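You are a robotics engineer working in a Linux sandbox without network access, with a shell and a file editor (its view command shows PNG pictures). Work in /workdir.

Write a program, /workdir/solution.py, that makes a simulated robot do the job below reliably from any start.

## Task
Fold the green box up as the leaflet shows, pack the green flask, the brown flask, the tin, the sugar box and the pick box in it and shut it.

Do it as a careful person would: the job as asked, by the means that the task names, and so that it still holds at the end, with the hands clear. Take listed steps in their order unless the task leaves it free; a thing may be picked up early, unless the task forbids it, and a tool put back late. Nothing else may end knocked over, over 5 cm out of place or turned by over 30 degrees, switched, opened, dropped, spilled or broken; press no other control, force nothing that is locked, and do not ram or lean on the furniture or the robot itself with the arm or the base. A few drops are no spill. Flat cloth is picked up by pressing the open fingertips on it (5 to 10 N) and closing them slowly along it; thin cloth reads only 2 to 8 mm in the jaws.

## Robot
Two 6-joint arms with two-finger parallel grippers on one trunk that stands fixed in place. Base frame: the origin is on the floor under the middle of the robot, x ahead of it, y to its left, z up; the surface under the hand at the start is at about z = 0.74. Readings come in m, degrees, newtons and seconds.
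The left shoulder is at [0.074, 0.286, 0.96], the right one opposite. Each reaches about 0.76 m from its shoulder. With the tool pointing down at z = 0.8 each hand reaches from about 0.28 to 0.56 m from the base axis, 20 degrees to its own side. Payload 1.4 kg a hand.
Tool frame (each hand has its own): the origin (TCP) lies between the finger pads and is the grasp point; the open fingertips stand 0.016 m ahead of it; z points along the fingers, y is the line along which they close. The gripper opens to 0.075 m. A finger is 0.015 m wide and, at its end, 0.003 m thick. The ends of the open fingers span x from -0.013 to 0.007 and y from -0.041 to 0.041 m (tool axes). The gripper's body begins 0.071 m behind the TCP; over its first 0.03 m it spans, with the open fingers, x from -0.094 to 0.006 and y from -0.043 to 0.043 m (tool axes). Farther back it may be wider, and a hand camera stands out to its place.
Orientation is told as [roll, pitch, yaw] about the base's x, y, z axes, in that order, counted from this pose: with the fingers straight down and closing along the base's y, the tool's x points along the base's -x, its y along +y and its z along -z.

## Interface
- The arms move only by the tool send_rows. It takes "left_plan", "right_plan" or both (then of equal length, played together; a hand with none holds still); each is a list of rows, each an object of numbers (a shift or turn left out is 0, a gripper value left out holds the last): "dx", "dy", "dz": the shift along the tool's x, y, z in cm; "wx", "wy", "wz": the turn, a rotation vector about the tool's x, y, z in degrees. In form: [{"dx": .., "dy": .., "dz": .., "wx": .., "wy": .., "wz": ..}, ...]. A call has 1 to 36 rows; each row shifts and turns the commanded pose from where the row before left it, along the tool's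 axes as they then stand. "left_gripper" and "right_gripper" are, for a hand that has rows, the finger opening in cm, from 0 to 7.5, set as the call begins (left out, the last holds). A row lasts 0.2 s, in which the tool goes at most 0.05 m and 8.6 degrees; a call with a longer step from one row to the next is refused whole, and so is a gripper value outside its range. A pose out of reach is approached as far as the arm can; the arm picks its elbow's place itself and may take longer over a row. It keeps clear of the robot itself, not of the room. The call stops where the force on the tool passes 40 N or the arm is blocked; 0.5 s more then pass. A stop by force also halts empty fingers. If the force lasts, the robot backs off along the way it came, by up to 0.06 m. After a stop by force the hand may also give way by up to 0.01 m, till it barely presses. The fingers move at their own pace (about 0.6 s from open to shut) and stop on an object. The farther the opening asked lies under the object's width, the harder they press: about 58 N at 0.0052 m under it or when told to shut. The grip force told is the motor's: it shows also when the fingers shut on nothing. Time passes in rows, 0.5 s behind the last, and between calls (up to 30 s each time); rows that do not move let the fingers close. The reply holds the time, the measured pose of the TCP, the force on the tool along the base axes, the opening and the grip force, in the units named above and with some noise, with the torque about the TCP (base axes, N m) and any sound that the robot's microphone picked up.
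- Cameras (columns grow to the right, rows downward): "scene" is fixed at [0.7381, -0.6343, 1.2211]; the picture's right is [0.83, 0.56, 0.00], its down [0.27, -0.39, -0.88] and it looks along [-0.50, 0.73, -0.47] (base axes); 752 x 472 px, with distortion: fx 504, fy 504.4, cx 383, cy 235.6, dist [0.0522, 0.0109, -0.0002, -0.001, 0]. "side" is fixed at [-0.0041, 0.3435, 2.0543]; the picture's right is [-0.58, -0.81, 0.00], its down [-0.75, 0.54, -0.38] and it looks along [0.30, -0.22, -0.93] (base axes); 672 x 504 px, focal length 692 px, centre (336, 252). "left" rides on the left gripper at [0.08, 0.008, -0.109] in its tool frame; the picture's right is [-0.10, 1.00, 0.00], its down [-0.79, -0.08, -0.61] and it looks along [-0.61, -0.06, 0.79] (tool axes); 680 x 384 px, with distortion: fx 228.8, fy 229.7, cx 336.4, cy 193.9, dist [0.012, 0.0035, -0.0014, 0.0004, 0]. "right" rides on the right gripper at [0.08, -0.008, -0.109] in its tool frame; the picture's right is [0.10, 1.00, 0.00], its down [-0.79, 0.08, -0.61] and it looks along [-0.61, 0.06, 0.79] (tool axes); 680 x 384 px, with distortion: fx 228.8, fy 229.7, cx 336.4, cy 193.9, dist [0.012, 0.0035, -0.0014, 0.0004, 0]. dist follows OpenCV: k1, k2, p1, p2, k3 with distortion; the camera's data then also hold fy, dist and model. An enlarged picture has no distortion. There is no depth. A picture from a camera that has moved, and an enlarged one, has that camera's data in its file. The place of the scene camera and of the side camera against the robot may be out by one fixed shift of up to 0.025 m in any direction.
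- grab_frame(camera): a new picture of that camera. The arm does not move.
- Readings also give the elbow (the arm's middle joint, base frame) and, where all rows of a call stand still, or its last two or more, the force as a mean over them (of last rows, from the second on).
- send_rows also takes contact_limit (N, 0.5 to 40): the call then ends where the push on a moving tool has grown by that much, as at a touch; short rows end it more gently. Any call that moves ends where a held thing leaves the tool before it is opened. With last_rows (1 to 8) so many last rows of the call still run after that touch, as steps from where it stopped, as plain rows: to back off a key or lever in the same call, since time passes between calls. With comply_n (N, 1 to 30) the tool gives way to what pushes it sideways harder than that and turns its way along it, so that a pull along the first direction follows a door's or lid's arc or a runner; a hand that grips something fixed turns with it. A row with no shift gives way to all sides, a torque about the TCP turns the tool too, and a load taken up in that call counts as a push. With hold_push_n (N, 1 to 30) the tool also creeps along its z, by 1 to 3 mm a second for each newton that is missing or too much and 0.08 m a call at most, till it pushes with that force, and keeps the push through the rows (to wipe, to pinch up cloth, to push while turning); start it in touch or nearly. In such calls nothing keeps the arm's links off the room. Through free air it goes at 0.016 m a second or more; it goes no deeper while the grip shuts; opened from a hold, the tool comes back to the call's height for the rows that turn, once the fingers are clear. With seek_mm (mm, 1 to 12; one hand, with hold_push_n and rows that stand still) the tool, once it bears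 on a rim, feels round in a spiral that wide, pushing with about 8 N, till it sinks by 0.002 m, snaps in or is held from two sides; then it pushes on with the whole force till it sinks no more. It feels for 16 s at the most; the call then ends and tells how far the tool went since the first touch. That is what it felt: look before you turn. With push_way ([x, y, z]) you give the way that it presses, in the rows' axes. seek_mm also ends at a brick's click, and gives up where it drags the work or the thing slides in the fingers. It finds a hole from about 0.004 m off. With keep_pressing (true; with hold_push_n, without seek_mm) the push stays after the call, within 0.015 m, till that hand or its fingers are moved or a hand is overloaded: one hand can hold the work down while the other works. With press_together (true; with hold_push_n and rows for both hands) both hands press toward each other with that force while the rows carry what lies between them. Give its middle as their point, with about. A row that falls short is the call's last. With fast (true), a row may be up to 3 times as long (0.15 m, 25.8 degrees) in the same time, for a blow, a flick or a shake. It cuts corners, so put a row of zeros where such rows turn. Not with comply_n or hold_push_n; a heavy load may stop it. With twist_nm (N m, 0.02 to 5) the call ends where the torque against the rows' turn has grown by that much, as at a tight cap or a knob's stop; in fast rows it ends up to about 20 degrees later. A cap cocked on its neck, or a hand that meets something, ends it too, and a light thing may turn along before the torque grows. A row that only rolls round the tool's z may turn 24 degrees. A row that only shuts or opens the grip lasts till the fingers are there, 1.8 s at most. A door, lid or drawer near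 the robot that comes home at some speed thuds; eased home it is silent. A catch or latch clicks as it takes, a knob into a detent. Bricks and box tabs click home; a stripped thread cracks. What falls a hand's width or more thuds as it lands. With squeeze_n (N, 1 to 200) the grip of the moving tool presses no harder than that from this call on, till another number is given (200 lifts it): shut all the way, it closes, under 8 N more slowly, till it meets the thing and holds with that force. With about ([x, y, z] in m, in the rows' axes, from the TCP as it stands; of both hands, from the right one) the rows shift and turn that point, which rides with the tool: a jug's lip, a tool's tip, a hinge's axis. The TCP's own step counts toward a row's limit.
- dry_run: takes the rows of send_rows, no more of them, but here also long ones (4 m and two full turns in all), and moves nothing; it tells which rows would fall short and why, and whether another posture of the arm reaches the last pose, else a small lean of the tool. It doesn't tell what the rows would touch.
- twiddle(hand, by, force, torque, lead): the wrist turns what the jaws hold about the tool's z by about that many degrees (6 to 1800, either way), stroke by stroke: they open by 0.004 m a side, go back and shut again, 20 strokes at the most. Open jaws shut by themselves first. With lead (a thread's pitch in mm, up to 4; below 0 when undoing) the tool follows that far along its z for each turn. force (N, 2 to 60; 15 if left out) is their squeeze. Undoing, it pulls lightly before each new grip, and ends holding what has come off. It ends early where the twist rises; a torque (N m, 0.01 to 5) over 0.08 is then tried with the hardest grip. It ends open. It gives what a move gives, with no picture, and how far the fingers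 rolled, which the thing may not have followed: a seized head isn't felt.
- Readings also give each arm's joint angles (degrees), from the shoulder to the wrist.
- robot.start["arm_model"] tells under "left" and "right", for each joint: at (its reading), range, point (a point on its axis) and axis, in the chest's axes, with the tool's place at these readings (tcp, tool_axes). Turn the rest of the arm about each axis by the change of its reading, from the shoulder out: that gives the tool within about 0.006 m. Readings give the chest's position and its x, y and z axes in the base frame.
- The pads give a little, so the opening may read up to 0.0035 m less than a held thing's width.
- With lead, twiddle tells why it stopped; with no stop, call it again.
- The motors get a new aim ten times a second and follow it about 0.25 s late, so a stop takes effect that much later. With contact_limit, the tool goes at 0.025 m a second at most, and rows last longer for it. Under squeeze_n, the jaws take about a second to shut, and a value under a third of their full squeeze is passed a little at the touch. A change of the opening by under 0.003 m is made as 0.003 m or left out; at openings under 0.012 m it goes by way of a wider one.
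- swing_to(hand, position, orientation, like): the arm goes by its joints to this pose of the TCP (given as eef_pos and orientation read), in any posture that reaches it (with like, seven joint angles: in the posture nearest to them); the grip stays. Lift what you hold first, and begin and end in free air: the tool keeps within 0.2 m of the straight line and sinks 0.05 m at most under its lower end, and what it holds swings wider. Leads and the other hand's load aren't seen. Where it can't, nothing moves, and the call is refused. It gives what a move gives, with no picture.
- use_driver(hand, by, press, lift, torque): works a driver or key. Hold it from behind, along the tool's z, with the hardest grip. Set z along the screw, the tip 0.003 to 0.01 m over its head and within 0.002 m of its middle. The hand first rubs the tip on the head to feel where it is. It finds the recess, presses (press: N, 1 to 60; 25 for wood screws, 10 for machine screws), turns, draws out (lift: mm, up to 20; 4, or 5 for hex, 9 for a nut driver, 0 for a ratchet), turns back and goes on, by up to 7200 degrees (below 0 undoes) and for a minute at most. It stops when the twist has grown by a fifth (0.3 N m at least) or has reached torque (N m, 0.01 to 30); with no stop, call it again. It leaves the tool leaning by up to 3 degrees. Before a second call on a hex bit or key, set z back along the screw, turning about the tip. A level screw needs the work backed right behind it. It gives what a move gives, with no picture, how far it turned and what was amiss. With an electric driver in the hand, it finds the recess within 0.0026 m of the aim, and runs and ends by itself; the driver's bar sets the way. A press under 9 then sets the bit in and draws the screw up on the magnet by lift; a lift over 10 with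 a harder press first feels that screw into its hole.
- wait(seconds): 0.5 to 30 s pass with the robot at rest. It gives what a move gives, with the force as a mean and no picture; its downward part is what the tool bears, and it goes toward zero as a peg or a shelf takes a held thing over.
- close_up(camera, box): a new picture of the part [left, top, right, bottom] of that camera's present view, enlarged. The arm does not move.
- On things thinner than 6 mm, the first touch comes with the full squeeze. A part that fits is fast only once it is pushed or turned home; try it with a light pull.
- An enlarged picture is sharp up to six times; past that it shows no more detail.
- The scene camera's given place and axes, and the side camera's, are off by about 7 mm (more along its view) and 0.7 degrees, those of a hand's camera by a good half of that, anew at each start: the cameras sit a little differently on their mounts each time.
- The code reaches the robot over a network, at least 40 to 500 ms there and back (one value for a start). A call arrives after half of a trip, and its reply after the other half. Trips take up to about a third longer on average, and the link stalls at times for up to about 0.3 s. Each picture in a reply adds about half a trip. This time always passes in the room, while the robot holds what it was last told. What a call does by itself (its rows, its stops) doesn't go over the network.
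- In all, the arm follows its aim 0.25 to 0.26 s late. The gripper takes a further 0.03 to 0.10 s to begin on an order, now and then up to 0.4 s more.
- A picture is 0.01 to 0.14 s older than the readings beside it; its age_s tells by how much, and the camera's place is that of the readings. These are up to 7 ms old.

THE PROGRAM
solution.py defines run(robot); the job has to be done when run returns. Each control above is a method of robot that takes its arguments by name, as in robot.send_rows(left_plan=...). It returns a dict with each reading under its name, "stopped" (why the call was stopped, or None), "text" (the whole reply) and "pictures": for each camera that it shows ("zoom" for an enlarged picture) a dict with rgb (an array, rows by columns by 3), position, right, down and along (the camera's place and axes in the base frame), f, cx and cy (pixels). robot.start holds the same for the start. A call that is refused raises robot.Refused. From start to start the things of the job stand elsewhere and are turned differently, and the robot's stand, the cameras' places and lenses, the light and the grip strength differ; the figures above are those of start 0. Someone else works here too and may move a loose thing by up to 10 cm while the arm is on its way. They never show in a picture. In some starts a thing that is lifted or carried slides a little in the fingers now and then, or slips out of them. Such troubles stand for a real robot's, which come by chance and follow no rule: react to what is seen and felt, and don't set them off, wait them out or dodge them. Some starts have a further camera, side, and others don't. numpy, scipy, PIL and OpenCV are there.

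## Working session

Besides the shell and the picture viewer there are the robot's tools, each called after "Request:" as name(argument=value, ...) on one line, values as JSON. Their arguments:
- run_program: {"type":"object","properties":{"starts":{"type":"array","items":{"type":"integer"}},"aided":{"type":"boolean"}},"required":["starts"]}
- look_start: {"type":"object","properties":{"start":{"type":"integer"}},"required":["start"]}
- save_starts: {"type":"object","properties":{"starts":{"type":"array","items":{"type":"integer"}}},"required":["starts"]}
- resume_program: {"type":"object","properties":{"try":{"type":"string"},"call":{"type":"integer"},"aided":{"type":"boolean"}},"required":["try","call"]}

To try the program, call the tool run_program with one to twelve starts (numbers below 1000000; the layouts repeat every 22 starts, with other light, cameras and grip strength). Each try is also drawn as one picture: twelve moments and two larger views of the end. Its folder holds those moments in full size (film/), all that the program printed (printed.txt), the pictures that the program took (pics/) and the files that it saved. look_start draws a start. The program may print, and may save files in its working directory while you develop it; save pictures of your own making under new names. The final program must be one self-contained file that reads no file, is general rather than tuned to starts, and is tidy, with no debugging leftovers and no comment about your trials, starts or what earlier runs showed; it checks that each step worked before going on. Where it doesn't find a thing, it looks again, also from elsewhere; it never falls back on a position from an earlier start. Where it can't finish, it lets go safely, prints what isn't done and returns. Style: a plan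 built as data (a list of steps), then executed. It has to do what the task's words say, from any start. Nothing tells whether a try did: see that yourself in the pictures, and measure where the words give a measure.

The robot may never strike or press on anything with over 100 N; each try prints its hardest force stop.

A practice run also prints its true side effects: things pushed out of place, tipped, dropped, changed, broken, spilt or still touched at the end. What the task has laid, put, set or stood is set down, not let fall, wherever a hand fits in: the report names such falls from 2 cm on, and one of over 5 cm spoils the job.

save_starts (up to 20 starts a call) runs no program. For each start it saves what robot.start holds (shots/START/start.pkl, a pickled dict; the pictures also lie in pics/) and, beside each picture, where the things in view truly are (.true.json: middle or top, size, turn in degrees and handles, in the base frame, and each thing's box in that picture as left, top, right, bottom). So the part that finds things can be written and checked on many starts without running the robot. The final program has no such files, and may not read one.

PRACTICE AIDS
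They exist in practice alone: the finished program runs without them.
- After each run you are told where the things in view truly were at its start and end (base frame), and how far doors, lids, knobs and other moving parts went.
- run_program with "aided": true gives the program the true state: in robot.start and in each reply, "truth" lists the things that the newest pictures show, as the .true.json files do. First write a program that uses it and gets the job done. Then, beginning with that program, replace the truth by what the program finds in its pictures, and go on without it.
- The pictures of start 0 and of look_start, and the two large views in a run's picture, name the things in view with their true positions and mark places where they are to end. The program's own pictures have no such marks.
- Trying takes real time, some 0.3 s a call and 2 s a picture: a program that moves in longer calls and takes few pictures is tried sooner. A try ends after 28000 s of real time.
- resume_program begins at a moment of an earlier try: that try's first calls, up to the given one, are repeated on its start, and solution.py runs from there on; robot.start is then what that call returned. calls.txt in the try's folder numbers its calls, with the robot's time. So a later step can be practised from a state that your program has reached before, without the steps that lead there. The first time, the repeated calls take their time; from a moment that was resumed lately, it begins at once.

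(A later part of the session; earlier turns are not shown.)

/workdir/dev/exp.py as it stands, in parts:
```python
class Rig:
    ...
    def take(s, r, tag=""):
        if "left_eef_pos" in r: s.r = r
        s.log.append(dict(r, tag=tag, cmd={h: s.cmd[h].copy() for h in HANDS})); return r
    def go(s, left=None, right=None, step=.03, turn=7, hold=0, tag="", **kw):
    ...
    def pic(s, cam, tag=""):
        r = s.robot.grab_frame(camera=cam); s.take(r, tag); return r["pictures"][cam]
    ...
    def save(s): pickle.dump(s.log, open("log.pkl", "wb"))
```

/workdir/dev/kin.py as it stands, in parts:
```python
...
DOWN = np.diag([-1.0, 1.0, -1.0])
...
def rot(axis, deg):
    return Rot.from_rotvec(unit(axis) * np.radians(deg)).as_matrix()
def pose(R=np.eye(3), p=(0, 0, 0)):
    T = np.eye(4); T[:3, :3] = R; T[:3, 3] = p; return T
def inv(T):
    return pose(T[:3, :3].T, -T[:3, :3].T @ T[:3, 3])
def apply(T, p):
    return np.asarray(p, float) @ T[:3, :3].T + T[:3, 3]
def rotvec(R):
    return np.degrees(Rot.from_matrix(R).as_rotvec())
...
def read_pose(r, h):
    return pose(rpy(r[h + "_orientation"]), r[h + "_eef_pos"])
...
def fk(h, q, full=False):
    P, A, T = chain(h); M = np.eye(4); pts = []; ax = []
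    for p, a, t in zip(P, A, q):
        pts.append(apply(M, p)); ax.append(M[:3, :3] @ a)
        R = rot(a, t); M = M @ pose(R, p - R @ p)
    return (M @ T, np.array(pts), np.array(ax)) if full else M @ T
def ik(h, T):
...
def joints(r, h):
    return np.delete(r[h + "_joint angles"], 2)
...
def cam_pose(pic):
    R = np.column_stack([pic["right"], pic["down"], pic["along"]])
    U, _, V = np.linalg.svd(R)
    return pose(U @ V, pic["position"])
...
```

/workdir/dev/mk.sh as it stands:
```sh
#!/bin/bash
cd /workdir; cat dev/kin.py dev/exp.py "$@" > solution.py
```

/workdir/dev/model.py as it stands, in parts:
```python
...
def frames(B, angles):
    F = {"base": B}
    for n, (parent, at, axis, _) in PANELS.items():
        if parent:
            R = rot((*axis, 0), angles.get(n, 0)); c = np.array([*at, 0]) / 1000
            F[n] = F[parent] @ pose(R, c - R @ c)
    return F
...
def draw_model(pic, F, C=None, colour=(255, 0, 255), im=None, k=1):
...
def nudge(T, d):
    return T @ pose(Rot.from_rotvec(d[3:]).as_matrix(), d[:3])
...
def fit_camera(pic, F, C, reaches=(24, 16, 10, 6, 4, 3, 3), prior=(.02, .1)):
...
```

```bash
cd /workdir; cat > dev/lib.py <<'EOF'
import os, sys
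for f in ('kin','model'): exec(open('/workdir/dev/%s.py'%f).read())
def sheet(ims, cols, name, k=1):
    ims=[cv2.resize(i,None,fx=k,fy=k,interpolation=cv2.INTER_AREA) for i in ims]
    h=max(i.shape[0] for i in ims); w=max(i.shape[1] for i in ims); rows=-(-len(ims)//cols)
    M=np.zeros((rows*h,cols*w,3),np.uint8)
    for j,i in enumerate(ims): M[j//cols*h:j//cols*h+i.shape[0], j%cols*w:j%cols*w+i.shape[1]]=i
    cv2.imwrite('/workdir/pics/%s.png'%name,M[:,:,::-1])
def true_box(l):
    b=[t for t in l["truth"] if t["name"]=="green box"][0]
    return pose(rot([0,0,1], b["yaw"] + 180), (*b["centre"][:2], .7414))
def last(k=1):
    import glob
    return sorted(glob.glob('/workdir/runs/*'))[-k]
EOF
cat > /tmp/a.py <<'EOF'
exec(open('/workdir/dev/lib.py').read())
L=pickle.load(open('runs/005_start19/log.pkl','rb'))
B=pose(rot([0,0,1],-1.8),(.464,.143,.7414)); F=frames(B,{})
ims=[];D=[]
t=time.time()
for l in L:
    if l['tag']!='cal': continue
    h,p=list(l['pictures'].items())[0]
    C0=cam_pose(p); C,n,tot=fit_camera(p,F,C0)
    T0=read_pose(l,h); T=C@inv(C0)@T0
    D.append((h,joints(l,h),T0,T,n,tot,ik(h,l['cmd'][h])[0]))
    if len(D)%2: print(h[0],n,tot,np.round(joints(l,h)),'dp',np.round((T[:3,3]-T0[:3,3])*1000,1),'dq',np.round(ik(h,T)[0]-joints(l,h),1))
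    ims.append(draw_model(p,F,C))
print(time.time()-t)
pickle.dump(D,open('/tmp/D.pkl','wb'))
sheet(ims[::8],2,'fit')
EOF
python3 /tmp/a.py
```

```text
Traceback (most recent call last):
  File "/tmp/a.py", line 10, in <module>
    T0=read_pose(l,h); T=C@inv(C0)@T0
  File "<string>", line 21, in read_pose
KeyError: 'left_orientation'
```

View /workdir/pics/fit.png

```text
The path /workdir/pics/fit.png does not exist. Please provide a valid path.
```

```bash
cd /workdir; sed -i 's/s.log.append(dict(r, tag=tag/s.log.append(dict({**s.r, **r}, tag=tag/' dev/exp.py; cat >> dev/lib.py <<'EOF'
def load(d=None):
    L=pickle.load(open((d or last())+'/log.pkl','rb'))
    for i in range(1,len(L)):
        if 'left_eef_pos' not in L[i]: L[i]={**L[i-1],**L[i]}
    return L
EOF
sed -i "s/^L=pickle.load.*/L=load()/" /tmp/a.py; python3 /tmp/a.py
```

```text
l 189 221 [  9.  19. 113.  37.  63. -27.] dp [2.6 4.4 5. ] dq [-1.5 -1.6  1.2 -1.4 -1.6 -0.2]
l 122 158 [ 4. 51. 63. 66. 67. 71.] dp [-2.2  5.7  5.4] dq [-1.  -2.8  4.3 -2.8 -1.   0. ]
l 167 249 [37. 28. 97. 61. 99. 63.] dp [-3.1 -0.8  3.2] dq [-0.1 -2.7  3.  -2.4 -1.   0.8]
l 171 204 [ -2.   2. 136.  19.  60.  35.] dp [-2.7  5.8  5.4] dq [-1.9 -2.   1.5 -0.5 -1.8 -0.8]
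l 91 94 [ 64.  40.  80.  34. 119. -27.] dp [-1.7  1.4  4.3] dq [-0.4 -2.4  2.9 -2.3 -1.7  0.4]
l 187 249 [ 21.  44.  70.  66. 108. -40.] dp [ 1.7 -0.   2.4] dq [-0.8 -1.9  1.9 -2.3 -1.8  0.4]
l 154 192 [ 28.  42.  66.  62.  94. -48.] dp [ 1.6 -1.7  4.8] dq [-0.6 -1.4  1.2 -1.6 -1.7  0.4]
l 126 155 [45. 41. 79. 53. 77.  7.] dp [1.  2.1 2. ] dq [-0.6 -2.3  3.4 -3.1 -0.8  0.3]
l 138 162 [ 27.  33.  97.  34.  69. -68.] dp [2.7 1.1 7.3] dq [-1.  -1.3  0.7 -0.9 -1.8  0.2]
l 91 109 [18. 43. 86. 21. 58. 29.] dp [-1.8  5.   4.1] dq [-0.9 -1.5  2.5 -2.1 -1.5 -0.1]
l 140 168 [12. 29. 94. 49. 81. 71.] dp [-3.8  2.9  6.2] dq [-0.8 -2.8  3.3 -2.2 -1.3  0.1]
r 63 203 [36. 63. 52. 56. 55. 22.] dp [-22.2 -31.   13.7] dq [ -1.6 -12.3  20.6  -8.5  -0.2   1.6]
r 95 209 [ 39.  32.  91.  50.  68. -26.] dp [-16.1 -30.    5.2] dq [ 0.  -6.5  8.  -0.8  5.1  2.2]
r 44 247 [ 55.  30. 103.  17. 106.  65.] dp [ -2.3 -39.2 -22.1] dq [ -3.6  -4.3  14.5 -14.   -3.1  -6.7]
r 50 290 [ 54.  28. 106.  23. 107.  44.] dp [-14.4   3.   11.8] dq [ 0.6 -1.2 -1.8  5.1 -2.8  0.8]
r 176 210 [ 49.  18. 123.   0. 101.  84.] dp [  0.3 -22.7 -20.3] dq [-2.5  1.9 -1.3  6.3 -1.4  0.4]
r 36 242 [ 46.  19. 125.  -3.  92.  70.] dp [-20.6 -40.8  26.5] dq [ -6.8  -9.7   5.6   7.4 -11.4   2.3]
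r 16 148 [ 55.  48.  60.  53.  96. -12.] dp [-8.  23.6 -1. ] dq [ 2.   3.5 -6.1  1.7 -0.   2.8]
r 56 178 [ 20.  36. 101.  55.  61.  64.] dp [-16.2 -19.2 -16.6] dq [ -4.   -3.4  12.5 -11.9  -4.3  -4.2]
r 21 159 [ 43.  30.  96.  24. 120. -12.] dp [-4.1 -8.3 -5.9] dq [-1.3 -1.4  2.7 -1.3 -1.5  4.3]
r 22 140 [55. 44. 82. 15. 87. 32.] dp [  0.2  15.9 -32. ] dq [  1.9   3.7   3.1 -10.5   3.8   1.3]
r 88 199 [ 18.  25.  99.  25.  57. -37.] dp [ 30.8 -32.8  34.9] dq [ -4.2  12.6 -31.6  33.1   1.   -7.7]
2.6464667320251465
```

View /workdir/pics/fit.png

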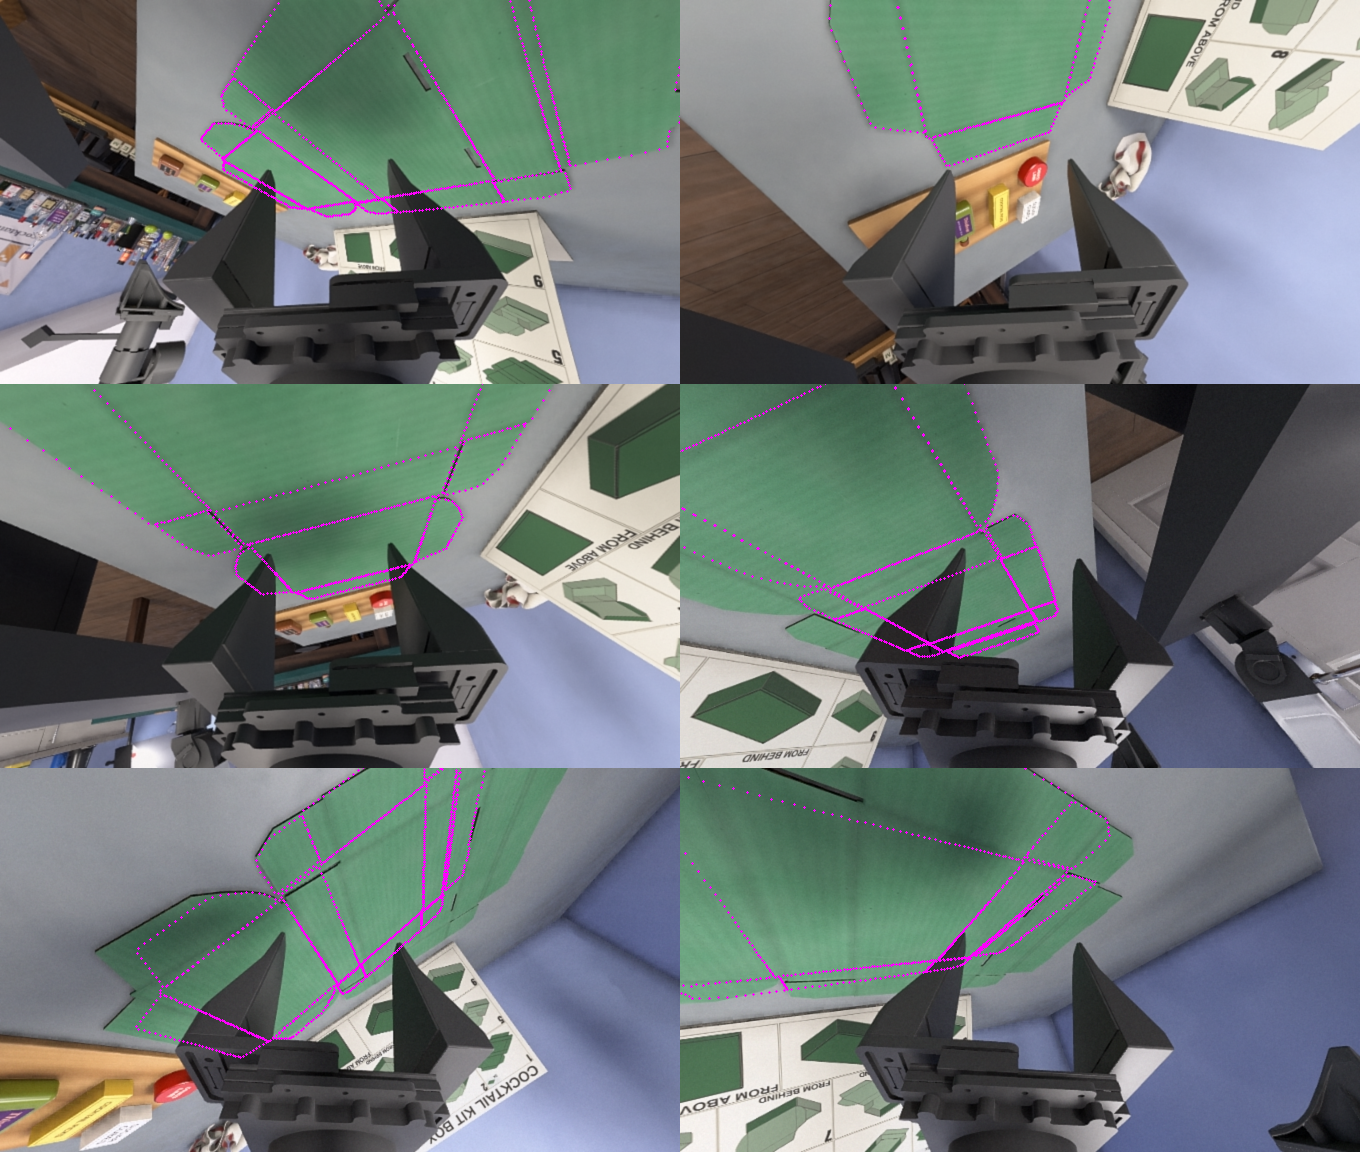

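```bash
cd /workdir; cat > /tmp/a.py <<'EOF'
exec(open('/workdir/dev/lib.py').read())
from scipy.optimize import least_squares
L=load()
B=pose(rot([0,0,1],-1.8),(.464,.143,.7414)); F=frames(B,{})
for hh,dq in (('left',np.zeros(6)),('right',np.array([-2.5,1.9,-1.3,6.3,-1.4,.4]))):
  D=[]; prevq=None
  for l in L:
    if l['tag']!='cal': continue
    h,p=list(l['pictures'].items())[0]
    if h!=hh: continue
    C0=cam_pose(p); T0=read_pose(l,h); q=ik(h,T0)[0]; M=inv(T0)@C0
    C,n,tot=fit_camera(p,F,fk(h,q+dq)@M)
    D.append((q,M,C,n,tot,ik(h,l['cmd'][h])[0]))
  print(hh,[(d[3],d[4]) for d in D])
  D=[d for d in D if d[3]>.6*d[4]]
  def grav(h,q):
    T,P,A=fk(h,q,True); pts=[(P[1]+P[2])/2,(P[2]+P[3])/2,(P[3]+P[4])/2,P[4]+T[:3,2]*.05]; m=[1.5,1.0,.5,.9]
    tq=np.zeros(6)
    for j,k0 in ((1,0),(2,1),(3,2),(4,3)):
        tq[j]=sum(A[j]@np.cross(pts[k]-P[j],[0,0,-9.81*m[k]]) for k in range(k0,4))
    return tq
  for mode in range(5):
    def res(x):
        out=[]
        for q,M,C,n,tot,qc in D:
            qq=q+x[:6]
            if mode in(1,3,4): qq=qq+x[12:18]*grav(hh,q)
            if mode in(2,3,4): qq=qq+x[18:24]*np.sign(qc-q)
            if mode==4: qq=qq+x[24:30]*(q-[0,30,90,40,90,0])/50
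            Cm=nudge(fk(hh,qq)@M,x[6:12]*[.001,.001,.001,.01745,.01745,.01745])
            tip=apply(inv(M),[0,0,.016]); tipw=apply(C,tip)-apply(Cm,tip)
            out+= [*tipw*1000,*rotvec(C[:3,:3]@Cm[:3,:3].T)*3]
        return np.r_[out,x[:6]/3,x[6:9]/3,x[9:12]/.4,x[12:]/1]
    s=least_squares(res,np.zeros(30),loss='soft_l1'); r=s.fun[:6*len(D)].reshape(-1,6)
    print(mode,'rms',np.round(np.sqrt((r**2).mean(0))/[1,1,1,3,3,3],2),'\n    ',np.round(s.x[:12],1),np.round(s.x[12:],2) if mode>2 else '')
EOF
python3 /tmp/a.py
```

```text
left [(189, 221), (191, 281), (122, 158), (133, 181), (167, 249), (132, 150), (171, 204), (108, 113), (91, 94), (164, 171), (187, 249), (190, 224), (154, 192), (186, 228), (126, 155), (84, 99), (138, 162), (147, 210), (91, 109), (175, 235), (140, 168), (215, 281)]
0 rms [1.44 1.26 1.33 0.19 0.21 0.2 ] 
     [-0.3 -0.8  1.6 -2.3 -1.3  0.6  4.1  2.5 -5.3 -0.5  0.1 -0. ] 
1 rms [0.97 1.2  0.95 0.15 0.23 0.19] 
     [-0.3 -2.   1.  -2.1 -1.3  0.6  4.   1.6 -3.7 -0.4  0.1 -0.1] 
2 rms [1.2  0.99 1.17 0.17 0.25 0.13] 
     [-0.3 -0.9  1.7 -2.3 -1.3  0.5  3.9  2.7 -4.9 -0.5  0.1 -0.1] 
3 rms [0.92 1.01 0.82 0.14 0.22 0.12] 
     [-0.3 -2.2  1.2 -2.2 -1.3  0.5  3.9  1.9 -3.7 -0.4  0.1 -0.1] [-0.    0.12  0.14  0.33  1.06 -0.   -0.1  -0.15 -0.13 -0.03 -0.04 -0.09  0.    0.    0.    0.    0.    0.  ]
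4 rms [0.63 0.67 0.83 0.12 0.17 0.15] 
     [-0.5 -1.8  1.8 -2.1 -1.3  0.5  3.9  1.4 -3.  -0.4  0.1 -0.1] [-0.    0.05  0.05  0.05  0.19  0.   -0.12 -0.08 -0.03 -0.02 -0.05 -0.09  0.39  0.03 -0.52 -0.56 -0.17 -0.05]
right [(127, 195), (173, 191), (147, 210), (184, 233), (216, 259), (141, 196), (237, 291), (157, 185), (176, 210), (143, 162), (188, 236), (128, 148), (143, 188), (193, 219), (119, 148), (99, 103), (121, 171), (191, 248), (141, 164), (174, 248), (206, 210), (149, 193)]
0 rms [5.39 5.52 1.62 0.76 0.77 0.44] 
     [-2.5  1.6 -3.5  8.9 -0.8  0.  -2.3 -8.5  0.1 -0.1  0.1  0.2] 
1 rms [3.88 5.42 1.52 1.04 0.7  0.46] 
     [-2.5  3.1 -5.8  7.8 -0.7  0.  -2.8 -6.4 -1.1 -0.1  0.1  0.2] 
2 rms [4.99 5.21 1.38 0.83 0.73 0.48] 
     [-2.5  1.8 -3.5  8.9 -0.7  0.1 -2.7 -7.4 -0.1 -0.1  0.1  0.2] 
3 rms [3.75 5.   1.24 1.08 0.74 0.47] 
     [-2.6  3.  -5.6  7.7 -0.8  0.  -3.  -6.2 -1.5 -0.2  0.1  0.2] [-0.   -0.08  0.36  2.13 -0.91  0.   -0.21 -0.14  0.01  0.02  0.09 -0.25  0.    0.    0.    0.    0.    0.  ]
4 rms [4.1  3.66 0.94 0.87 0.71 0.59] 
     [-0.8  3.8 -6.   7.3 -0.7  0.3 -2.9 -2.9 -5.1 -0.3  0.1  0.2] [ 0.   -0.08  0.45  1.52 -0.08 -0.   -0.14 -0.13  0.01  0.03  0.03 -0.61 -1.79 -0.54 -0.09  0.15 -0.11  0.27]
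```

```bash
cd /workdir; cat > /tmp/a.py <<'EOF'
exec(open('/workdir/dev/lib.py').read())
from scipy.optimize import least_squares
L=load()
B=pose(rot([0,0,1],-1.8),(.464,.143,.7414)); F=frames(B,{})
hh,dq='right',np.array([-2.5,1.9,-1.3,6.3,-1.4,.4])
ims=[]
for l in L:
    if l['tag']!='cal': continue
    h,p=list(l['pictures'].items())[0]
    if h!=hh: continue
    C0=cam_pose(p); T0=read_pose(l,h); q=ik(h,T0)[0]; M=inv(T0)@C0
    C,n,tot=fit_camera(p,F,fk(h,q+dq)@M); T=C@inv(M)
    print(n,tot,np.round(q),'dp',np.round((T[:3,3]-T0[:3,3])*1000),'dq',np.round(ik(h,T)[0]-q,1),'lag',np.round(ik(h,l['cmd'][h])[0]-q,1), np.round(M[:3,3]*1000,1))
EOF
python3 /tmp/a.py
```

```text
127 195 [36. 63. 52. 55. 55. 23.] dp [-13. -22.   3.] dq [-1.2  0.8 -1.4  8.6  0.3  1.1] lag [ 0.2  0.1  0.8 -0.3 -1.3  0.9] [  79.9   -7.1 -111. ]
173 191 [ 28.  54.  50.  57.  66. -27.] dp [-20. -20.  -8.] dq [-1.3  2.  -2.3  8.4 -0.7  1.2] lag [-0.4 -1.3 -0.7  0.2  0.5 -1.2] [  79.1   -9.  -110.3]
147 210 [ 39.  32.  91.  50.  68. -26.] dp [  2. -30.   2.] dq [-3.9  3.3 -4.7  9.8 -0.6 -1.6] lag [ 0.1 -1.9  0.9 -0.8  0.6  0.5] [  79.7   -7.9 -110.4]
184 233 [ 64.  21. 114.  34. 118. -61.] dp [ 14. -30.  -2.] dq [-4.9  0.4 -0.8  4.7 -1.3 -3. ] lag [ 0.5 -1.2  0.4 -0.8  1.4 -0.7] [  80.6   -9.2 -110.4]
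216 259 [ 55.  30. 103.  16. 106.  65.] dp [ -1. -27. -15.] dq [-2.2  1.1 -0.7  6.1 -0.9 -0. ] lag [-0.2  1.3  0.3 -0.2 -0.2  1.4] [  79.1   -6.8 -110.3]
141 196 [ 55.  18. 123.  21.  96. -72.] dp [ 11. -33.  -7.] dq [-5.4  1.7 -2.5  7.2 -2.  -2.5] lag [ 0.2 -1.3  0.4  0.9  0.3 -1.4] [  80.8  -10.  -110.1]
237 291 [ 54.  28. 106.  23. 107.  44.] dp [ -2. -28.  -9.] dq [-2.5  0.9 -0.6  5.8 -0.9 -0.5] lag [-0.3  1.2 -1.3  1.1  0.6  1.5] [  79.1   -7.2 -110.5]
157 185 [ 26.  12. 120.  24.  79.  72.] dp [ -7. -12. -10.] dq [-1.3  3.  -3.3  7.6 -0.2  1.1] lag [-0.1 -1.   0.4  0.8 -1.3  1.3] [  80.    -6.5 -110.8]
176 210 [ 49.  18. 123.   0. 101.  84.] dp [  0. -23. -20.] dq [-2.5  1.8 -1.4  6.4 -1.4  0.3] lag [ 0.4  0.9 -0.4  0.   1.1  1. ] [  79.1   -5.9 -109.7]
143 162 [ 17.  30. 114.  -5.  67.  22.] dp [ -7. -12. -16.] dq [-1.6  3.  -3.9  8.4 -1.   1.3] lag [-0.   1.2 -0.9  1.2 -1.3 -0.9] [  79.6   -8.1 -110.8]
188 236 [ 46.  19. 125.  -3.  92.  70.] dp [ -1. -24. -19.] dq [-2.7  1.8 -1.4  6.6 -1.5  0.1] lag [ 0.3 -0.9  0.3  1.1  0.9  1.4] [  79.6   -6.6 -110. ]
128 148 [ 45.  45.  84.  16.  70. -76.] dp [ 12. -32. -17.] dq [-3.9  3.8 -6.8 11.6 -2.3 -0.9] lag [ 0.5  1.2 -1.   1.3 -1.  -0.8] [  80.1   -8.9 -110.3]
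143 188 [ 55.  48.  60.  53.  95. -12.] dp [  6. -35.  -3.] dq [-3.3  1.3 -2.2  7.5 -1.  -0.8] lag [ 0.5  2.2 -2.9  2.2  0.7  1.2] [  80.1   -7.9 -110.9]
193 219 [ 35.  26. 112.   3.  79. -16.] dp [ -4. -26. -19.] dq [-3.3  2.6 -2.6  7.6 -2.2 -0.1] lag [-0.3 -1.9  0.4 -0.7 -1.5 -0.9] [  78.    -8.7 -108.9]
119 148 [ 20.  36. 101.  55.  61.  64.] dp [ 1. -8. 13.] dq [-1.2  3.2 -6.8 10.9  0.6  0.8] lag [-0.4  1.4  0.1  1.4 -1.3  1. ] [  80.5   -7.2 -110.9]
99 103 [ 40.  38.  77.  75. 118.  82.] dp [ -1. -15.   4.] dq [-1.5  3.4 -5.3  7.7  0.3  0.9] lag [ 0.2  1.6 -1.7  1.2  1.2  0.7] [  78.8   -8.2 -109.7]
121 171 [ 43.  30.  96.  24. 120. -11.] dp [ -2. -23. -12.] dq [-2.6  1.8 -1.8  5.6 -1.8 -0.5] lag [-0.6 -1.8  0.8 -0.6 -1.3 -1.3] [  79.2   -9.6 -109.6]
191 248 [46. 27. 99. 35. 93. -7.] dp [  1. -33.  -5.] dq [-3.7  1.6 -1.9  7.1 -1.1 -1.1] lag [ 0.5 -1.2 -0.2  1.6 -1.   0.8] [  79.    -8.3 -110.4]
141 164 [55. 44. 82. 15. 87. 31.] dp [  4. -33. -17.] dq [-2.7  0.9 -0.6  7.  -1.2  0.3] lag [ 0.4  1.8 -2.1 -0.5 -0.5  1.3] [  79.2   -7.  -109.8]
174 248 [47. 32. 98. 25. 88. 77.] dp [ -2. -24. -11.] dq [-2.1  1.9 -2.6  8.1 -0.6  0.2] lag [-0.4 -1.7  0.7  1.  -0.1  1.1] [  79.8   -6.6 -110.5]
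206 210 [ 18.  25.  99.  24.  57. -37.] dp [ -5. -17. -14.] dq [-2.4  4.4 -5.3  9.3 -1.5  0.1] lag [ 0.   1.4 -1.9  1.6 -1.  -1.1] [  79.3   -8.5 -110.5]
149 193 [ 58.  31.  94.  29. 100. -27.] dp [  7. -34.  -7.] dq [-3.7  0.6 -0.7  6.4 -1.8 -1.4] lag [-0.2  1.4 -2.1  2.1  1.1  0.8] [  80.4   -8.6 -111. ]
```

```bash
cd /workdir; cat > /tmp/b.py <<'EOF'
exec(open('/workdir/dev/lib.py').read())
from scipy.optimize import least_squares
L=load('runs/005_start19')
B=pose(rot([0,0,1],-1.8),(.464,.143,.7414)); F=frames(B,{})
def grav(h,q):
    T,P,A=fk(h,q,True); pts=[(P[1]+P[2])/2,(P[2]+P[3])/2,(P[3]+P[4])/2,P[4]+T[:3,2]*.05]; m=[1.5,1.0,.5,.9]
    tq=np.zeros(6)
    for j,k0 in ((1,0),(2,1),(3,2),(4,3)):
        tq[j]=sum(A[j]@np.cross(pts[k]-P[j],[0,0,-9.81*m[k]]) for k in range(k0,4))
    return tq
SC=np.array([.001,.001,.001,.01745,.01745,.01745])
for hh,dq in (('left',np.zeros(6)),('right',np.array([-2.5,1.9,-2.3,7.3,-1.4,.0]))):
  D=[]
  for l in L:
    if l['tag']!='cal': continue
    h,p=list(l['pictures'].items())[0]
    if h!=hh: continue
    C0=cam_pose(p); T0=read_pose(l,h); q=ik(h,T0)[0]; M=inv(T0)@C0
    C,n,tot=fit_camera(p,F,fk(h,q+dq)@M)
    D.append((q,M,C,grav(h,q),ik(h,l['cmd'][h])[0]))
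  M0=D[0][1].copy(); M0[:3,3]=np.mean([d[1][:3,3] for d in D],0)
  base=pose(p=(.06,.3 if hh=='left' else -.3,.92))
  for mode in ('mount','base','base+grav','base+grav+back','base+gain','base+sin'):
    def res(x):
        out=[]
        for q,M,C,g,qc in D:
            qq=q+x[:6]
            if 'grav' in mode: qq=qq+x[18:24]*g
            if 'back' in mode: qq=qq+x[24:30]*np.sign(qc-q)
            if 'gain' in mode: qq=qq+x[18:24]*(q-[0,30,90,40,90,0])/50
            if 'sin' in mode: qq=qq+x[18:24]*np.sin(np.radians(q))+x[24:30]*np.cos(np.radians(q))
            T=fk(hh,qq)
            if 'base' in mode: T=nudge(base,x[12:18]*SC)@inv(base)@T
            Cm=nudge(T,x[6:12]*SC)@M0
            tip=apply(inv(M0),[0,0,.016]); tipw=apply(C,tip)-apply(Cm,tip)
            out+= [*tipw*1000,*rotvec(C[:3,:3]@Cm[:3,:3].T)*3]
        return np.r_[out,x[:6]/5,x[6:9]/15,x[9:12]/5,x[12:15]/15,x[15:18]/3,x[18:]/1]
    s=least_squares(res,np.zeros(30),loss='soft_l1'); r=s.fun[:6*len(D)].reshape(-1,6)
    print(hh,mode,'rms',np.round(np.sqrt((r**2).mean(0))/[1,1,1,3,3,3],2),'\n    q',np.round(s.x[:6],1),'tool',np.round(s.x[6:12],1),'base',np.round(s.x[12:18],1),np.round(s.x[18:],2) if '+' in mode else '')
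EOF
python3 /tmp/b.py
```

```text
left mount rms [2.   1.35 1.38 0.21 0.22 0.21] 
    q [-0.3 -0.8  1.8 -2.3 -1.4  0.2] tool [-0.7  4.3 -6.7 -0.  -0.6 -0.6] base [0. 0. 0. 0. 0. 0.] 
left base rms [1.08 1.15 0.69 0.18 0.19 0.21] 
    q [-0.2  0.2  0.2 -1.5 -1.6  0.3] tool [-1.3  4.3 -3.8 -0.  -0.6 -0.7] base [-4.9  3.9 -0.1  0.1 -0.5  0.1] 
left base+grav rms [0.91 1.   0.7  0.13 0.16 0.21] 
    q [-0.1 -1.  -0.4 -1.1 -1.5  0.3] tool [-1.3  4.1 -3.2 -0.  -0.5 -0.7] base [-3.8  3.6 -2.7  0.  -0.5  0. ] [0.   0.07 0.15 0.31 0.61 0.   0.   0.   0.   0.   0.   0.  ]
left base+grav+back rms [0.86 0.62 0.65 0.14 0.16 0.13] 
    q [-0.1 -0.9 -0.3 -1.3 -1.5  0.3] tool [-1.5  4.  -3.6 -0.  -0.5 -0.7] base [-4.   3.6 -2.4  0.  -0.5  0. ] [ 0.    0.08  0.14  0.33  0.61  0.   -0.11 -0.06 -0.01  0.05 -0.    0.13]
left base+gain rms [1.01 0.98 0.72 0.14 0.17 0.2 ] 
    q [-0.1 -0.3  0.4 -1.2 -1.6  0.3] tool [-1.2  4.1 -4.  -0.  -0.5 -0.7] base [-4.   3.5 -2.4  0.1 -0.5  0. ] [-0.09  0.11 -0.31 -0.28 -0.19  0.03  0.    0.    0.    0.    0.    0.  ]
left base+sin rms [0.97 0.91 0.65 0.13 0.17 0.21] 
    q [-0.5 -1.   0.  -1.  -1.4  0.3] tool [-1.2  4.1 -4.1 -0.  -0.5 -0.6] base [-3.6  3.4 -3.   0.  -0.5  0.2] [ 0.24  0.53  0.44 -0.34 -0.07  0.05  0.5   0.46  0.21  0.1   0.26  0.11]
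right mount rms [5.58 5.6  1.49 0.74 0.74 0.52] 
    q [-2.4  1.5 -4.   9.5 -0.7 -0. ] tool [ 6.8 -2.6  7.3 -0.1 -0.2  0.2] base [0. 0. 0. 0. 0. 0.] 
right base rms [4.82 1.39 1.01 0.23 0.2  0.26] 
    q [ 0.2 -0.4  1.2  6.7 -0.3  1.2] tool [ 6.2 -1.7 -5.5  0.1 -0.5  1.4] base [29.8 -2.  -5.1  0.1 -0.2  0.1] 
right base+grav rms [4.68 1.29 0.94 0.16 0.16 0.26] 
    q [ 0.1 -1.5  0.7  7.1 -0.3  1.2] tool [ 6.  -1.7 -4.5  0.1 -0.5  1.3] base [30.2 -0.8 -7.8  0.4 -0.3  0. ] [-0.    0.07  0.13  0.3   0.94  0.    0.    0.    0.    0.    0.    0.  ]
right base+grav+back rms [4.61 0.83 0.49 0.18 0.12 0.16] 
    q [ 0.2 -1.7  0.5  7.2 -0.3  1.2] tool [ 5.7 -1.7 -4.7  0.2 -0.5  1.3] base [30.1 -1.5 -8.8  0.4 -0.4  0.1] [-0.    0.11  0.11  0.5   0.8   0.   -0.16 -0.12 -0.    0.07 -0.02  0.17]
right base+gain rms [4.33 1.18 0.89 0.17 0.16 0.19] 
    q [ 0.4 -0.5  1.   7.2 -0.4  1.2] tool [ 5.8 -1.7 -5.5  0.1 -0.5  1.3] base [29.2 -1.7 -7.8  0.3 -0.3  0.1] [-0.48 -0.21 -0.55 -0.37 -0.4   0.1   0.    0.    0.    0.    0.    0.  ]
right base+sin rms [4.1  1.21 0.82 0.17 0.16 0.18] 
    q [ 0.6 -0.5  1.9  6.6 -1.1  1.1] tool [ 6.  -1.8 -5.3  0.1 -0.5  1.3] base [28.8 -2.  -6.9  0.2 -0.3  0.2] [-0.89 -0.32 -0.92 -0.09  0.77  0.14 -0.19  0.19  0.74  0.74  0.43  0.02]
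```

```bash
cd /workdir; sed -i "s/for mode in ('mount'.*/for mode in ('base+grav+back',):/; s/^for hh,dq in (('left',np.zeros(6)),/for hh,dq in (/; s/0\]))):$/0])),):/" /tmp/b.py; cat >> /tmp/b.py <<'EOF'
    for d,e in zip(D,r): print(np.round(d[0]),np.round(e,1),np.round(d[2][:3,3],3))
EOF
python3 /tmp/b.py
```

```text
right base+grav+back rms [4.61 0.83 0.49 0.18 0.12 0.16] 
    q [ 0.2 -1.7  0.5  7.2 -0.3  1.2] tool [ 5.7 -1.7 -4.7  0.2 -0.5  1.3] base [30.1 -1.5 -8.8  0.4 -0.4  0.1] [-0.    0.11  0.11  0.5   0.8   0.   -0.16 -0.12 -0.    0.07 -0.02  0.17]
[36. 63. 52. 55. 55. 23.] [-15.9   0.4   0.3  -0.6  -0.    0.7] [ 0.341 -0.021  0.931]
[ 28.  54.  50.  57.  66. -27.] [-14.2   1.4  -0.4  -0.2  -0.4   0. ] [ 0.446 -0.142  0.942]
[ 39.  32.  91.  50.  68. -26.] [ 0.7 -1.   0.3  0.5  0.1  0.3] [ 0.33  -0.156  0.952]
[ 64.  21. 114.  34. 118. -61.] [-1.   1.  -0.6 -0.1  0.   0.1] [ 0.322 -0.112  1.001]
[ 55.  30. 103.  16. 106.  65.] [-0.4 -0.6 -0.3 -0.3  0.4 -0.4] [0.223 0.063 0.895]
[ 55.  18. 123.  21.  96. -72.] [-0.1  0.5 -0.1  0.4  0.4  0.4] [ 0.361 -0.143  0.937]
[ 54.  28. 106.  23. 107.  44.] [-0.5  0.9 -0.5 -0.2  0.5 -0.3] [ 0.213 -0.015  0.894]
[ 26.  12. 120.  24.  79.  72.] [ 0.5  0.7 -0.5 -0.3 -0.4 -0.3] [ 0.282 -0.06   0.982]
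[ 49.  18. 123.   0. 101.  84.] [ 0.7 -0.1  0.2 -0.1 -0.7  0.2] [0.241 0.048 0.919]
[ 17.  30. 114.  -5.  67.  22.] [-0.2 -1.2  0.3 -0.2  0.2  0.5] [ 0.353 -0.155  0.869]
[ 46.  19. 125.  -3.  92.  70.] [-0.4 -0.4 -0.1  0.1 -0.  -0.3] [0.225 0.014 0.906]
[ 45.  45.  84.  16.  70. -76.] [ 1.8 -1.9  0.8 -0.1 -0.  -0.2] [ 0.505 -0.028  0.874]
[ 55.  48.  60.  53.  95. -12.] [ 0.  -0.8  0.4 -0.2  0.2 -0.4] [ 0.328 -0.025  0.967]
[ 35.  26. 112.   3.  79. -16.] [ 1.3 -0.1  0.7  2.  -0.2 -1. ] [ 0.358 -0.149  0.87 ]
[ 20.  36. 101.  55.  61.  64.] [-1.1 -0.3  0.3  0.4 -0.1  0.3] [ 0.33  -0.079  0.993]
[ 40.  38.  77.  75. 118.  82.] [ 0.9  0.2 -1.  -0.1 -0.5 -0.2] [ 0.3   -0.004  0.948]
[ 43.  30.  96.  24. 120. -11.] [ 0.5  1.1 -1.   0.5  0.7 -0.1] [ 0.347 -0.132  0.941]
[46. 27. 99. 35. 93. -7.] [0.6 0.  0.2 0.3 0.6 0.5] [ 0.293 -0.125  0.945]
[55. 44. 82. 15. 87. 31.] [-0.2 -0.2 -0.1 -0.2 -0.1 -1. ] [0.266 0.064 0.889]
[47. 32. 98. 25. 88. 77.] [ 0.4 -0.2 -0.1  0.2  0.1 -0.2] [0.255 0.068 0.938]
[ 18.  25.  99.  24.  57. -37.] [-0.9  1.1  0.1 -0.3 -0.   1. ] [ 0.422 -0.233  0.915]
[ 58.  31.  94.  29. 100. -27.] [ 0.6 -0.5  0.5 -0.9 -0.4 -0.2] [ 0.312 -0.071  0.943]
```

```bash
cd /workdir; cat > /tmp/c.py <<'EOF'
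exec(open('/workdir/dev/lib.py').read())
L=load('runs/005_start19')
prev=None
for i,l in enumerate(L):
    b=[(t['centre'],t['yaw']) for t in l['truth'] if t['name']=='green box']
    if b!=prev: print(i,b)
    prev=b
B=pose(rot([0,0,1],-1.8),(.464,.143,.7414)); F=frames(B,{}); ims=[]
for i,l in enumerate(L[42:56]):
    print(i+42,l['tag'],l['time_s'],l['right_eef_pos'],l['right_joint angles'],np.round((fk('right',joints(l,'right'))-read_pose(l,'right'))[:3,3]*1000,1),l['chest position'],l['stopped'],l['right_elbow'])
    if l['tag']=='cal' and 'right' in l['pictures']:
        p=l['pictures']['right'];h='right';C0=cam_pose(p); T0=read_pose(l,h); q=ik(h,T0)[0]; M=inv(T0)@C0
        C,n,tot=fit_camera(p,F,fk(h,q+np.array([-2.5,1.9,-2.3,7.3,-1.4,.0]))@M); ims.append(draw_model(p,F,C))
sheet(ims[:4],2,'fit')
EOF
python3 /tmp/c.py
```

```text
0 [([0.464, 0.143, 0.741], 178.0)]
42 cal 68.9 [0.3519, -0.3515, 0.9657] [-8.8, 15.0, 0.0, 90.8, 74.4, 89.7, -9.4] [-0.2 -0.   0.1] [-0.0001, 0.0002, 0.9601] None [0.147, -0.313, 1.215]
43  72.7 [0.3518, -0.3516, 0.9662] [-8.8, 14.9, 0.0, 90.8, 74.4, 89.7, -9.4] [-0.1  0.1  0.1] [-0.0001, 0.0002, 0.9601] None [0.147, -0.313, 1.215]
44 cal 72.7 [0.3518, -0.3516, 0.9662] [-8.8, 14.9, 0.0, 90.8, 74.4, 89.7, -9.4] [-0.1  0.1  0.1] [-0.0001, 0.0002, 0.9601] None [0.147, -0.313, 1.215]
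45  75.3 [0.3518, -0.3515, 0.9663] [-8.8, 14.9, 0.0, 90.8, 74.4, 89.7, -9.4] [-0.1 -0.   0. ] [-0.0001, 0.0002, 0.9601] None [0.147, -0.313, 1.215]
46  79.4 [0.3937, 0.0799, 0.8242] [36.3, 62.9, 0.0, 52.4, 55.5, 55.4, 22.5] [ 0.5 -0.   0.4] [-0.0001, 0.0002, 0.9601] None [0.2651, -0.1491, 1.0799]
47 cal 79.4 [0.3937, 0.0799, 0.8242] [36.3, 62.9, 0.0, 52.4, 55.5, 55.4, 22.5] [ 0.5 -0.   0.4] [-0.0001, 0.0002, 0.9601] None [0.2651, -0.1491, 1.0799]
48  82.3 [0.5017, -0.0088, 0.8835] [28.1, 53.7, 0.0, 49.8, 56.9, 66.1, -27.3] [-0.1  0.1  0.2] [-0.0001, 0.0002, 0.9601] None [0.2651, -0.1901, 1.1158]
49 cal 82.3 [0.5017, -0.0088, 0.8835] [28.1, 53.7, 0.0, 49.8, 56.9, 66.1, -27.3] [-0.1  0.1  0.2] [-0.0001, 0.0002, 0.9601] None [0.2651, -0.1901, 1.1158]
50  84.7 [0.3324, -0.0202, 0.8641] [39.2, 31.8, 0.0, 90.9, 50.1, 67.9, -26.1] [ 0.1  0.  -0.1] [-0.0001, 0.0002, 0.9601] None [0.1828, -0.2001, 1.1841]
51 cal 84.7 [0.3324, -0.0202, 0.8641] [39.2, 31.8, 0.0, 90.9, 50.1, 67.9, -26.1] [ 0.1  0.  -0.1] [-0.0001, 0.0002, 0.9601] None [0.1828, -0.2001, 1.1841]
52  88.2 [0.3131, -0.0357, 0.8734] [64.1, 21.0, 0.0, 113.8, 34.3, 117.9, -61.1] [-0.4  0.1 -0.3] [-0.0001, 0.0002, 0.9601] None [0.11, -0.197, 1.2071]
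53 cal 88.2 [0.3131, -0.0357, 0.8734] [64.1, 21.0, 0.0, 113.8, 34.3, 117.9, -61.1] [-0.4  0.1 -0.3] [-0.0001, 0.0002, 0.9601] None [0.11, -0.197, 1.2071]
54  93.8 [0.3435, 0.0887, 0.8455] [54.9, 30.0, 0.0, 102.9, 16.6, 106.3, 65.3] [-0.3 -0.2  0. ] [-0.0001, 0.0002, 0.9601] None [0.147, -0.1761, 1.189]
55 cal 93.8 [0.3435, 0.0887, 0.8455] [54.9, 30.0, 0.0, 102.9, 16.6, 106.3, 65.3] [-0.3 -0.2  0. ] [-0.0001, 0.0002, 0.9601] None [0.147, -0.1761, 1.189]
```

View /workdir/pics/fit.png

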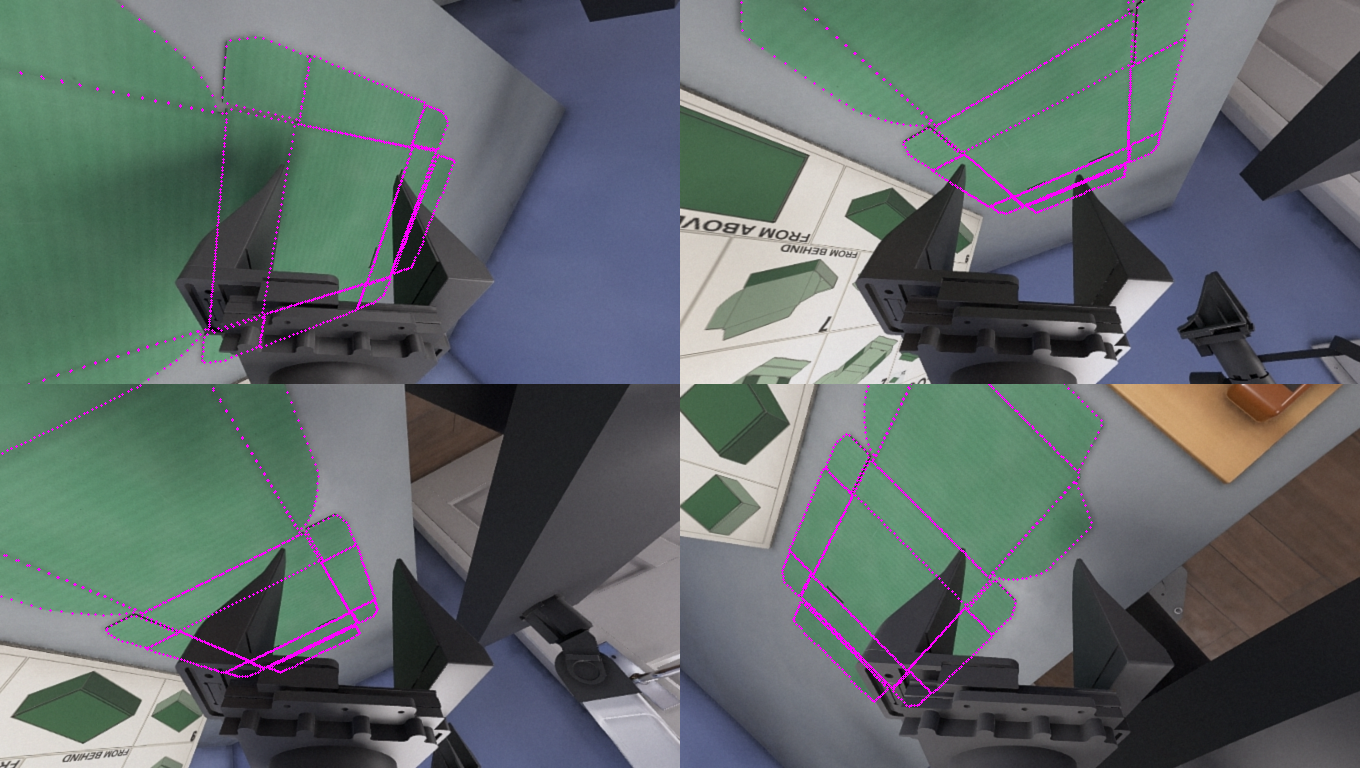

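```bash
cd /workdir; cat > dev/e1.py <<'EOF'
def run(robot):
    g = Rig(robot)
    g.go(left=pose(rot([0,0,1],20)@DOWN,(.3,.45,.97)))
    Q=[[39,32,91,50,68,-26],[36,63,52,55,55,23],[28,54,50,57,66,-27],[39,32,91,50,68,-26],[46,27,99,35,93,-7],[55,48,60,53,95,-12],[45,52,55,55,80,-12],[36,63,52,55,55,23],[28,54,50,57,66,-27],[33,43,70,53,67,-26],[39,32,91,50,68,-26],[50,70,40,40,85,0],[50,60,50,40,85,0],[50,50,65,40,85,0],[20,20,90,70,80,0],[10,30,80,70,80,0]]
    for q in Q:
        g.go(right=fk("right",q), hold=1); g.pic("right", "cal")
    g.save()
EOF
dev/mk.sh dev/e1.py; cat > /tmp/c.py <<'EOF'
exec(open('/workdir/dev/lib.py').read())
L=load()
B=pose(rot([0,0,1],-1.8),(.464,.143,.7414)); F=frames(B,{})
SC=np.array([.001,.001,.001,.01745,.01745,.01745])
for l in L:
    if l['tag']=='cal':
        h='right';p=l['pictures'][h];C0=cam_pose(p); T0=read_pose(l,h); q=ik(h,T0)[0]; M=inv(T0)@C0
        Tm=nudge(pose(p=(.030,-.002,-.005))@fk(h,q+[0.2,-.4,1.2,6.7,-.3,1.2]),np.array([6.2,-1.7,-5.5,.1,-.5,1.4])*SC)
        C,n,tot=fit_camera(p,F,Tm@M); T=C@inv(M)
        print(l['time_s'],n,tot,np.round(q),'dp',np.round((T[:3,3]-T0[:3,3])*1000),'vs model',np.round((T[:3,3]-Tm[:3,3])*1000,1),np.round(rotvec(T[:3,:3]@Tm[:3,:3].T),1))
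EOF
```

```text
(no output)
```

Request:
run_program(starts=[19])

```text
start 19: the program ran to its end; ended at 42 s after 33 calls; force stops 0; side effects: none; picture: runs/006_start19/film.png
truly, at the start (base frame, m): green box middle [0.464, 0.143, 0.741], turned 178.0 degrees; green flask middle [0.367, -0.294, 0.758], turned -89.0 degrees; green box inside top [0.464, 0.141, 0.743], turned 178.0 degrees; brown flask middle [0.291, -0.296, 0.758], turned -89.0 degrees; tin middle [0.502, -0.246, 0.757], turned -89.0 degrees; sugar box middle [0.505, -0.336, 0.758], turned -89.0 degrees; pick box middle [0.436, -0.293, 0.757], turned -89.0 degrees; green box right back ear middle [0.328, 0.039, 0.741], turned to 0.0 degrees (shut 90.0, open 0.0); kit goods board middle [0.398, -0.294, 0.744], turned -89.0 degrees; green box right lid wing middle [0.336, -0.068, 0.741], turned to 0.0 degrees (shut 90.0, open 0.0); green box right side middle [0.331, 0.147, 0.741], turned to 0.0 degrees (shut 90.0, open 0.0); green box back wall middle [0.461, 0.035, 0.741], turned to -0.0 degrees (shut 90.0, open 0.0); green box lid middle [0.458, -0.068, 0.741], turned to 0.0 degrees (shut 90.0, open 0.0); green box lid flap middle [0.456, -0.167, 0.741], turned to 0.0 degrees (shut 90.0, open 0.0); green box right front ear middle [0.334, 0.254, 0.741], turned to -0.0 degrees (shut 90.0, open 0.0); green box front wall middle [0.467, 0.251, 0.741], turned to -0.0 degrees (shut 90.0, open 0.0)
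truly, at the end (base frame, m): green box middle [0.464, 0.143, 0.741], turned 178.0 degrees; green flask middle [0.367, -0.294, 0.758], turned -89.0 degrees; green box inside top [0.464, 0.141, 0.743], turned 178.0 degrees; brown flask middle [0.291, -0.296, 0.758], turned -89.0 degrees; tin middle [0.502, -0.246, 0.757], turned -89.0 degrees; sugar box middle [0.505, -0.336, 0.758], turned -89.0 degrees; pick box middle [0.436, -0.293, 0.757], turned -89.0 degrees; green box lid flap middle [0.456, -0.167, 0.741], turned to 0.0 degrees (shut 90.0, open 0.0); kit goods board middle [0.398, -0.294, 0.744], turned -89.0 degrees; green box lid middle [0.458, -0.068, 0.741], turned to 0.0 degrees (shut 90.0, open 0.0); green box right lid wing middle [0.336, -0.068, 0.741], turned to 0.0 degrees (shut 90.0, open 0.0); green box left lid wing middle [0.581, -0.075, 0.741], turned to 0.0 degrees (shut 90.0, open 0.0); green box right front ear middle [0.334, 0.254, 0.741], turned to -0.0 degrees (shut 90.0, open 0.0); green box back wall middle [0.461, 0.035, 0.741], turned to -0.0 degrees (shut 90.0, open 0.0); green box right back ear middle [0.328, 0.039, 0.741], turned to 0.0 degrees (shut 90.0, open 0.0); green box inner wall middle [0.468, 0.311, 0.741], turned to -0.0 degrees (shut 90.0, open 0.0)
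truly, parts that move: green box right back ear turns from 90 (shut) to 0 (open) degrees: 0 at the start, 0 to 0 on the way, 0 at the end; green box right lid wing turns from 90 (shut) to 0 (open) degrees: 0 at the start, 0 to 0 on the way, 0 at the end; green box right side turns from 90 (shut) to 0 (open) degrees: 0 at the start, 0 to 0 on the way, 0 at the end; green box back wall turns from 90 (shut) to 0 (open) degrees: -0 at the start, -0 to -0 on the way, -0 at the end; green box lid turns from 90 (shut) to 0 (open) degrees: 0 at the start, 0 to 0 on the way, 0 at the end; green box lid flap turns from 90 (shut) to 0 (open) degrees: 0 at the start, 0 to 0 on the way, 0 at the end; green box right front ear turns from 90 (shut) to 0 (open) degrees: -0 at the start, -0 to -0 on the way, -0 at the end; green box front wall turns from 90 (shut) to 0 (open) degrees: -0 at the start, -0 to -0 on the way, -0 at the end
```

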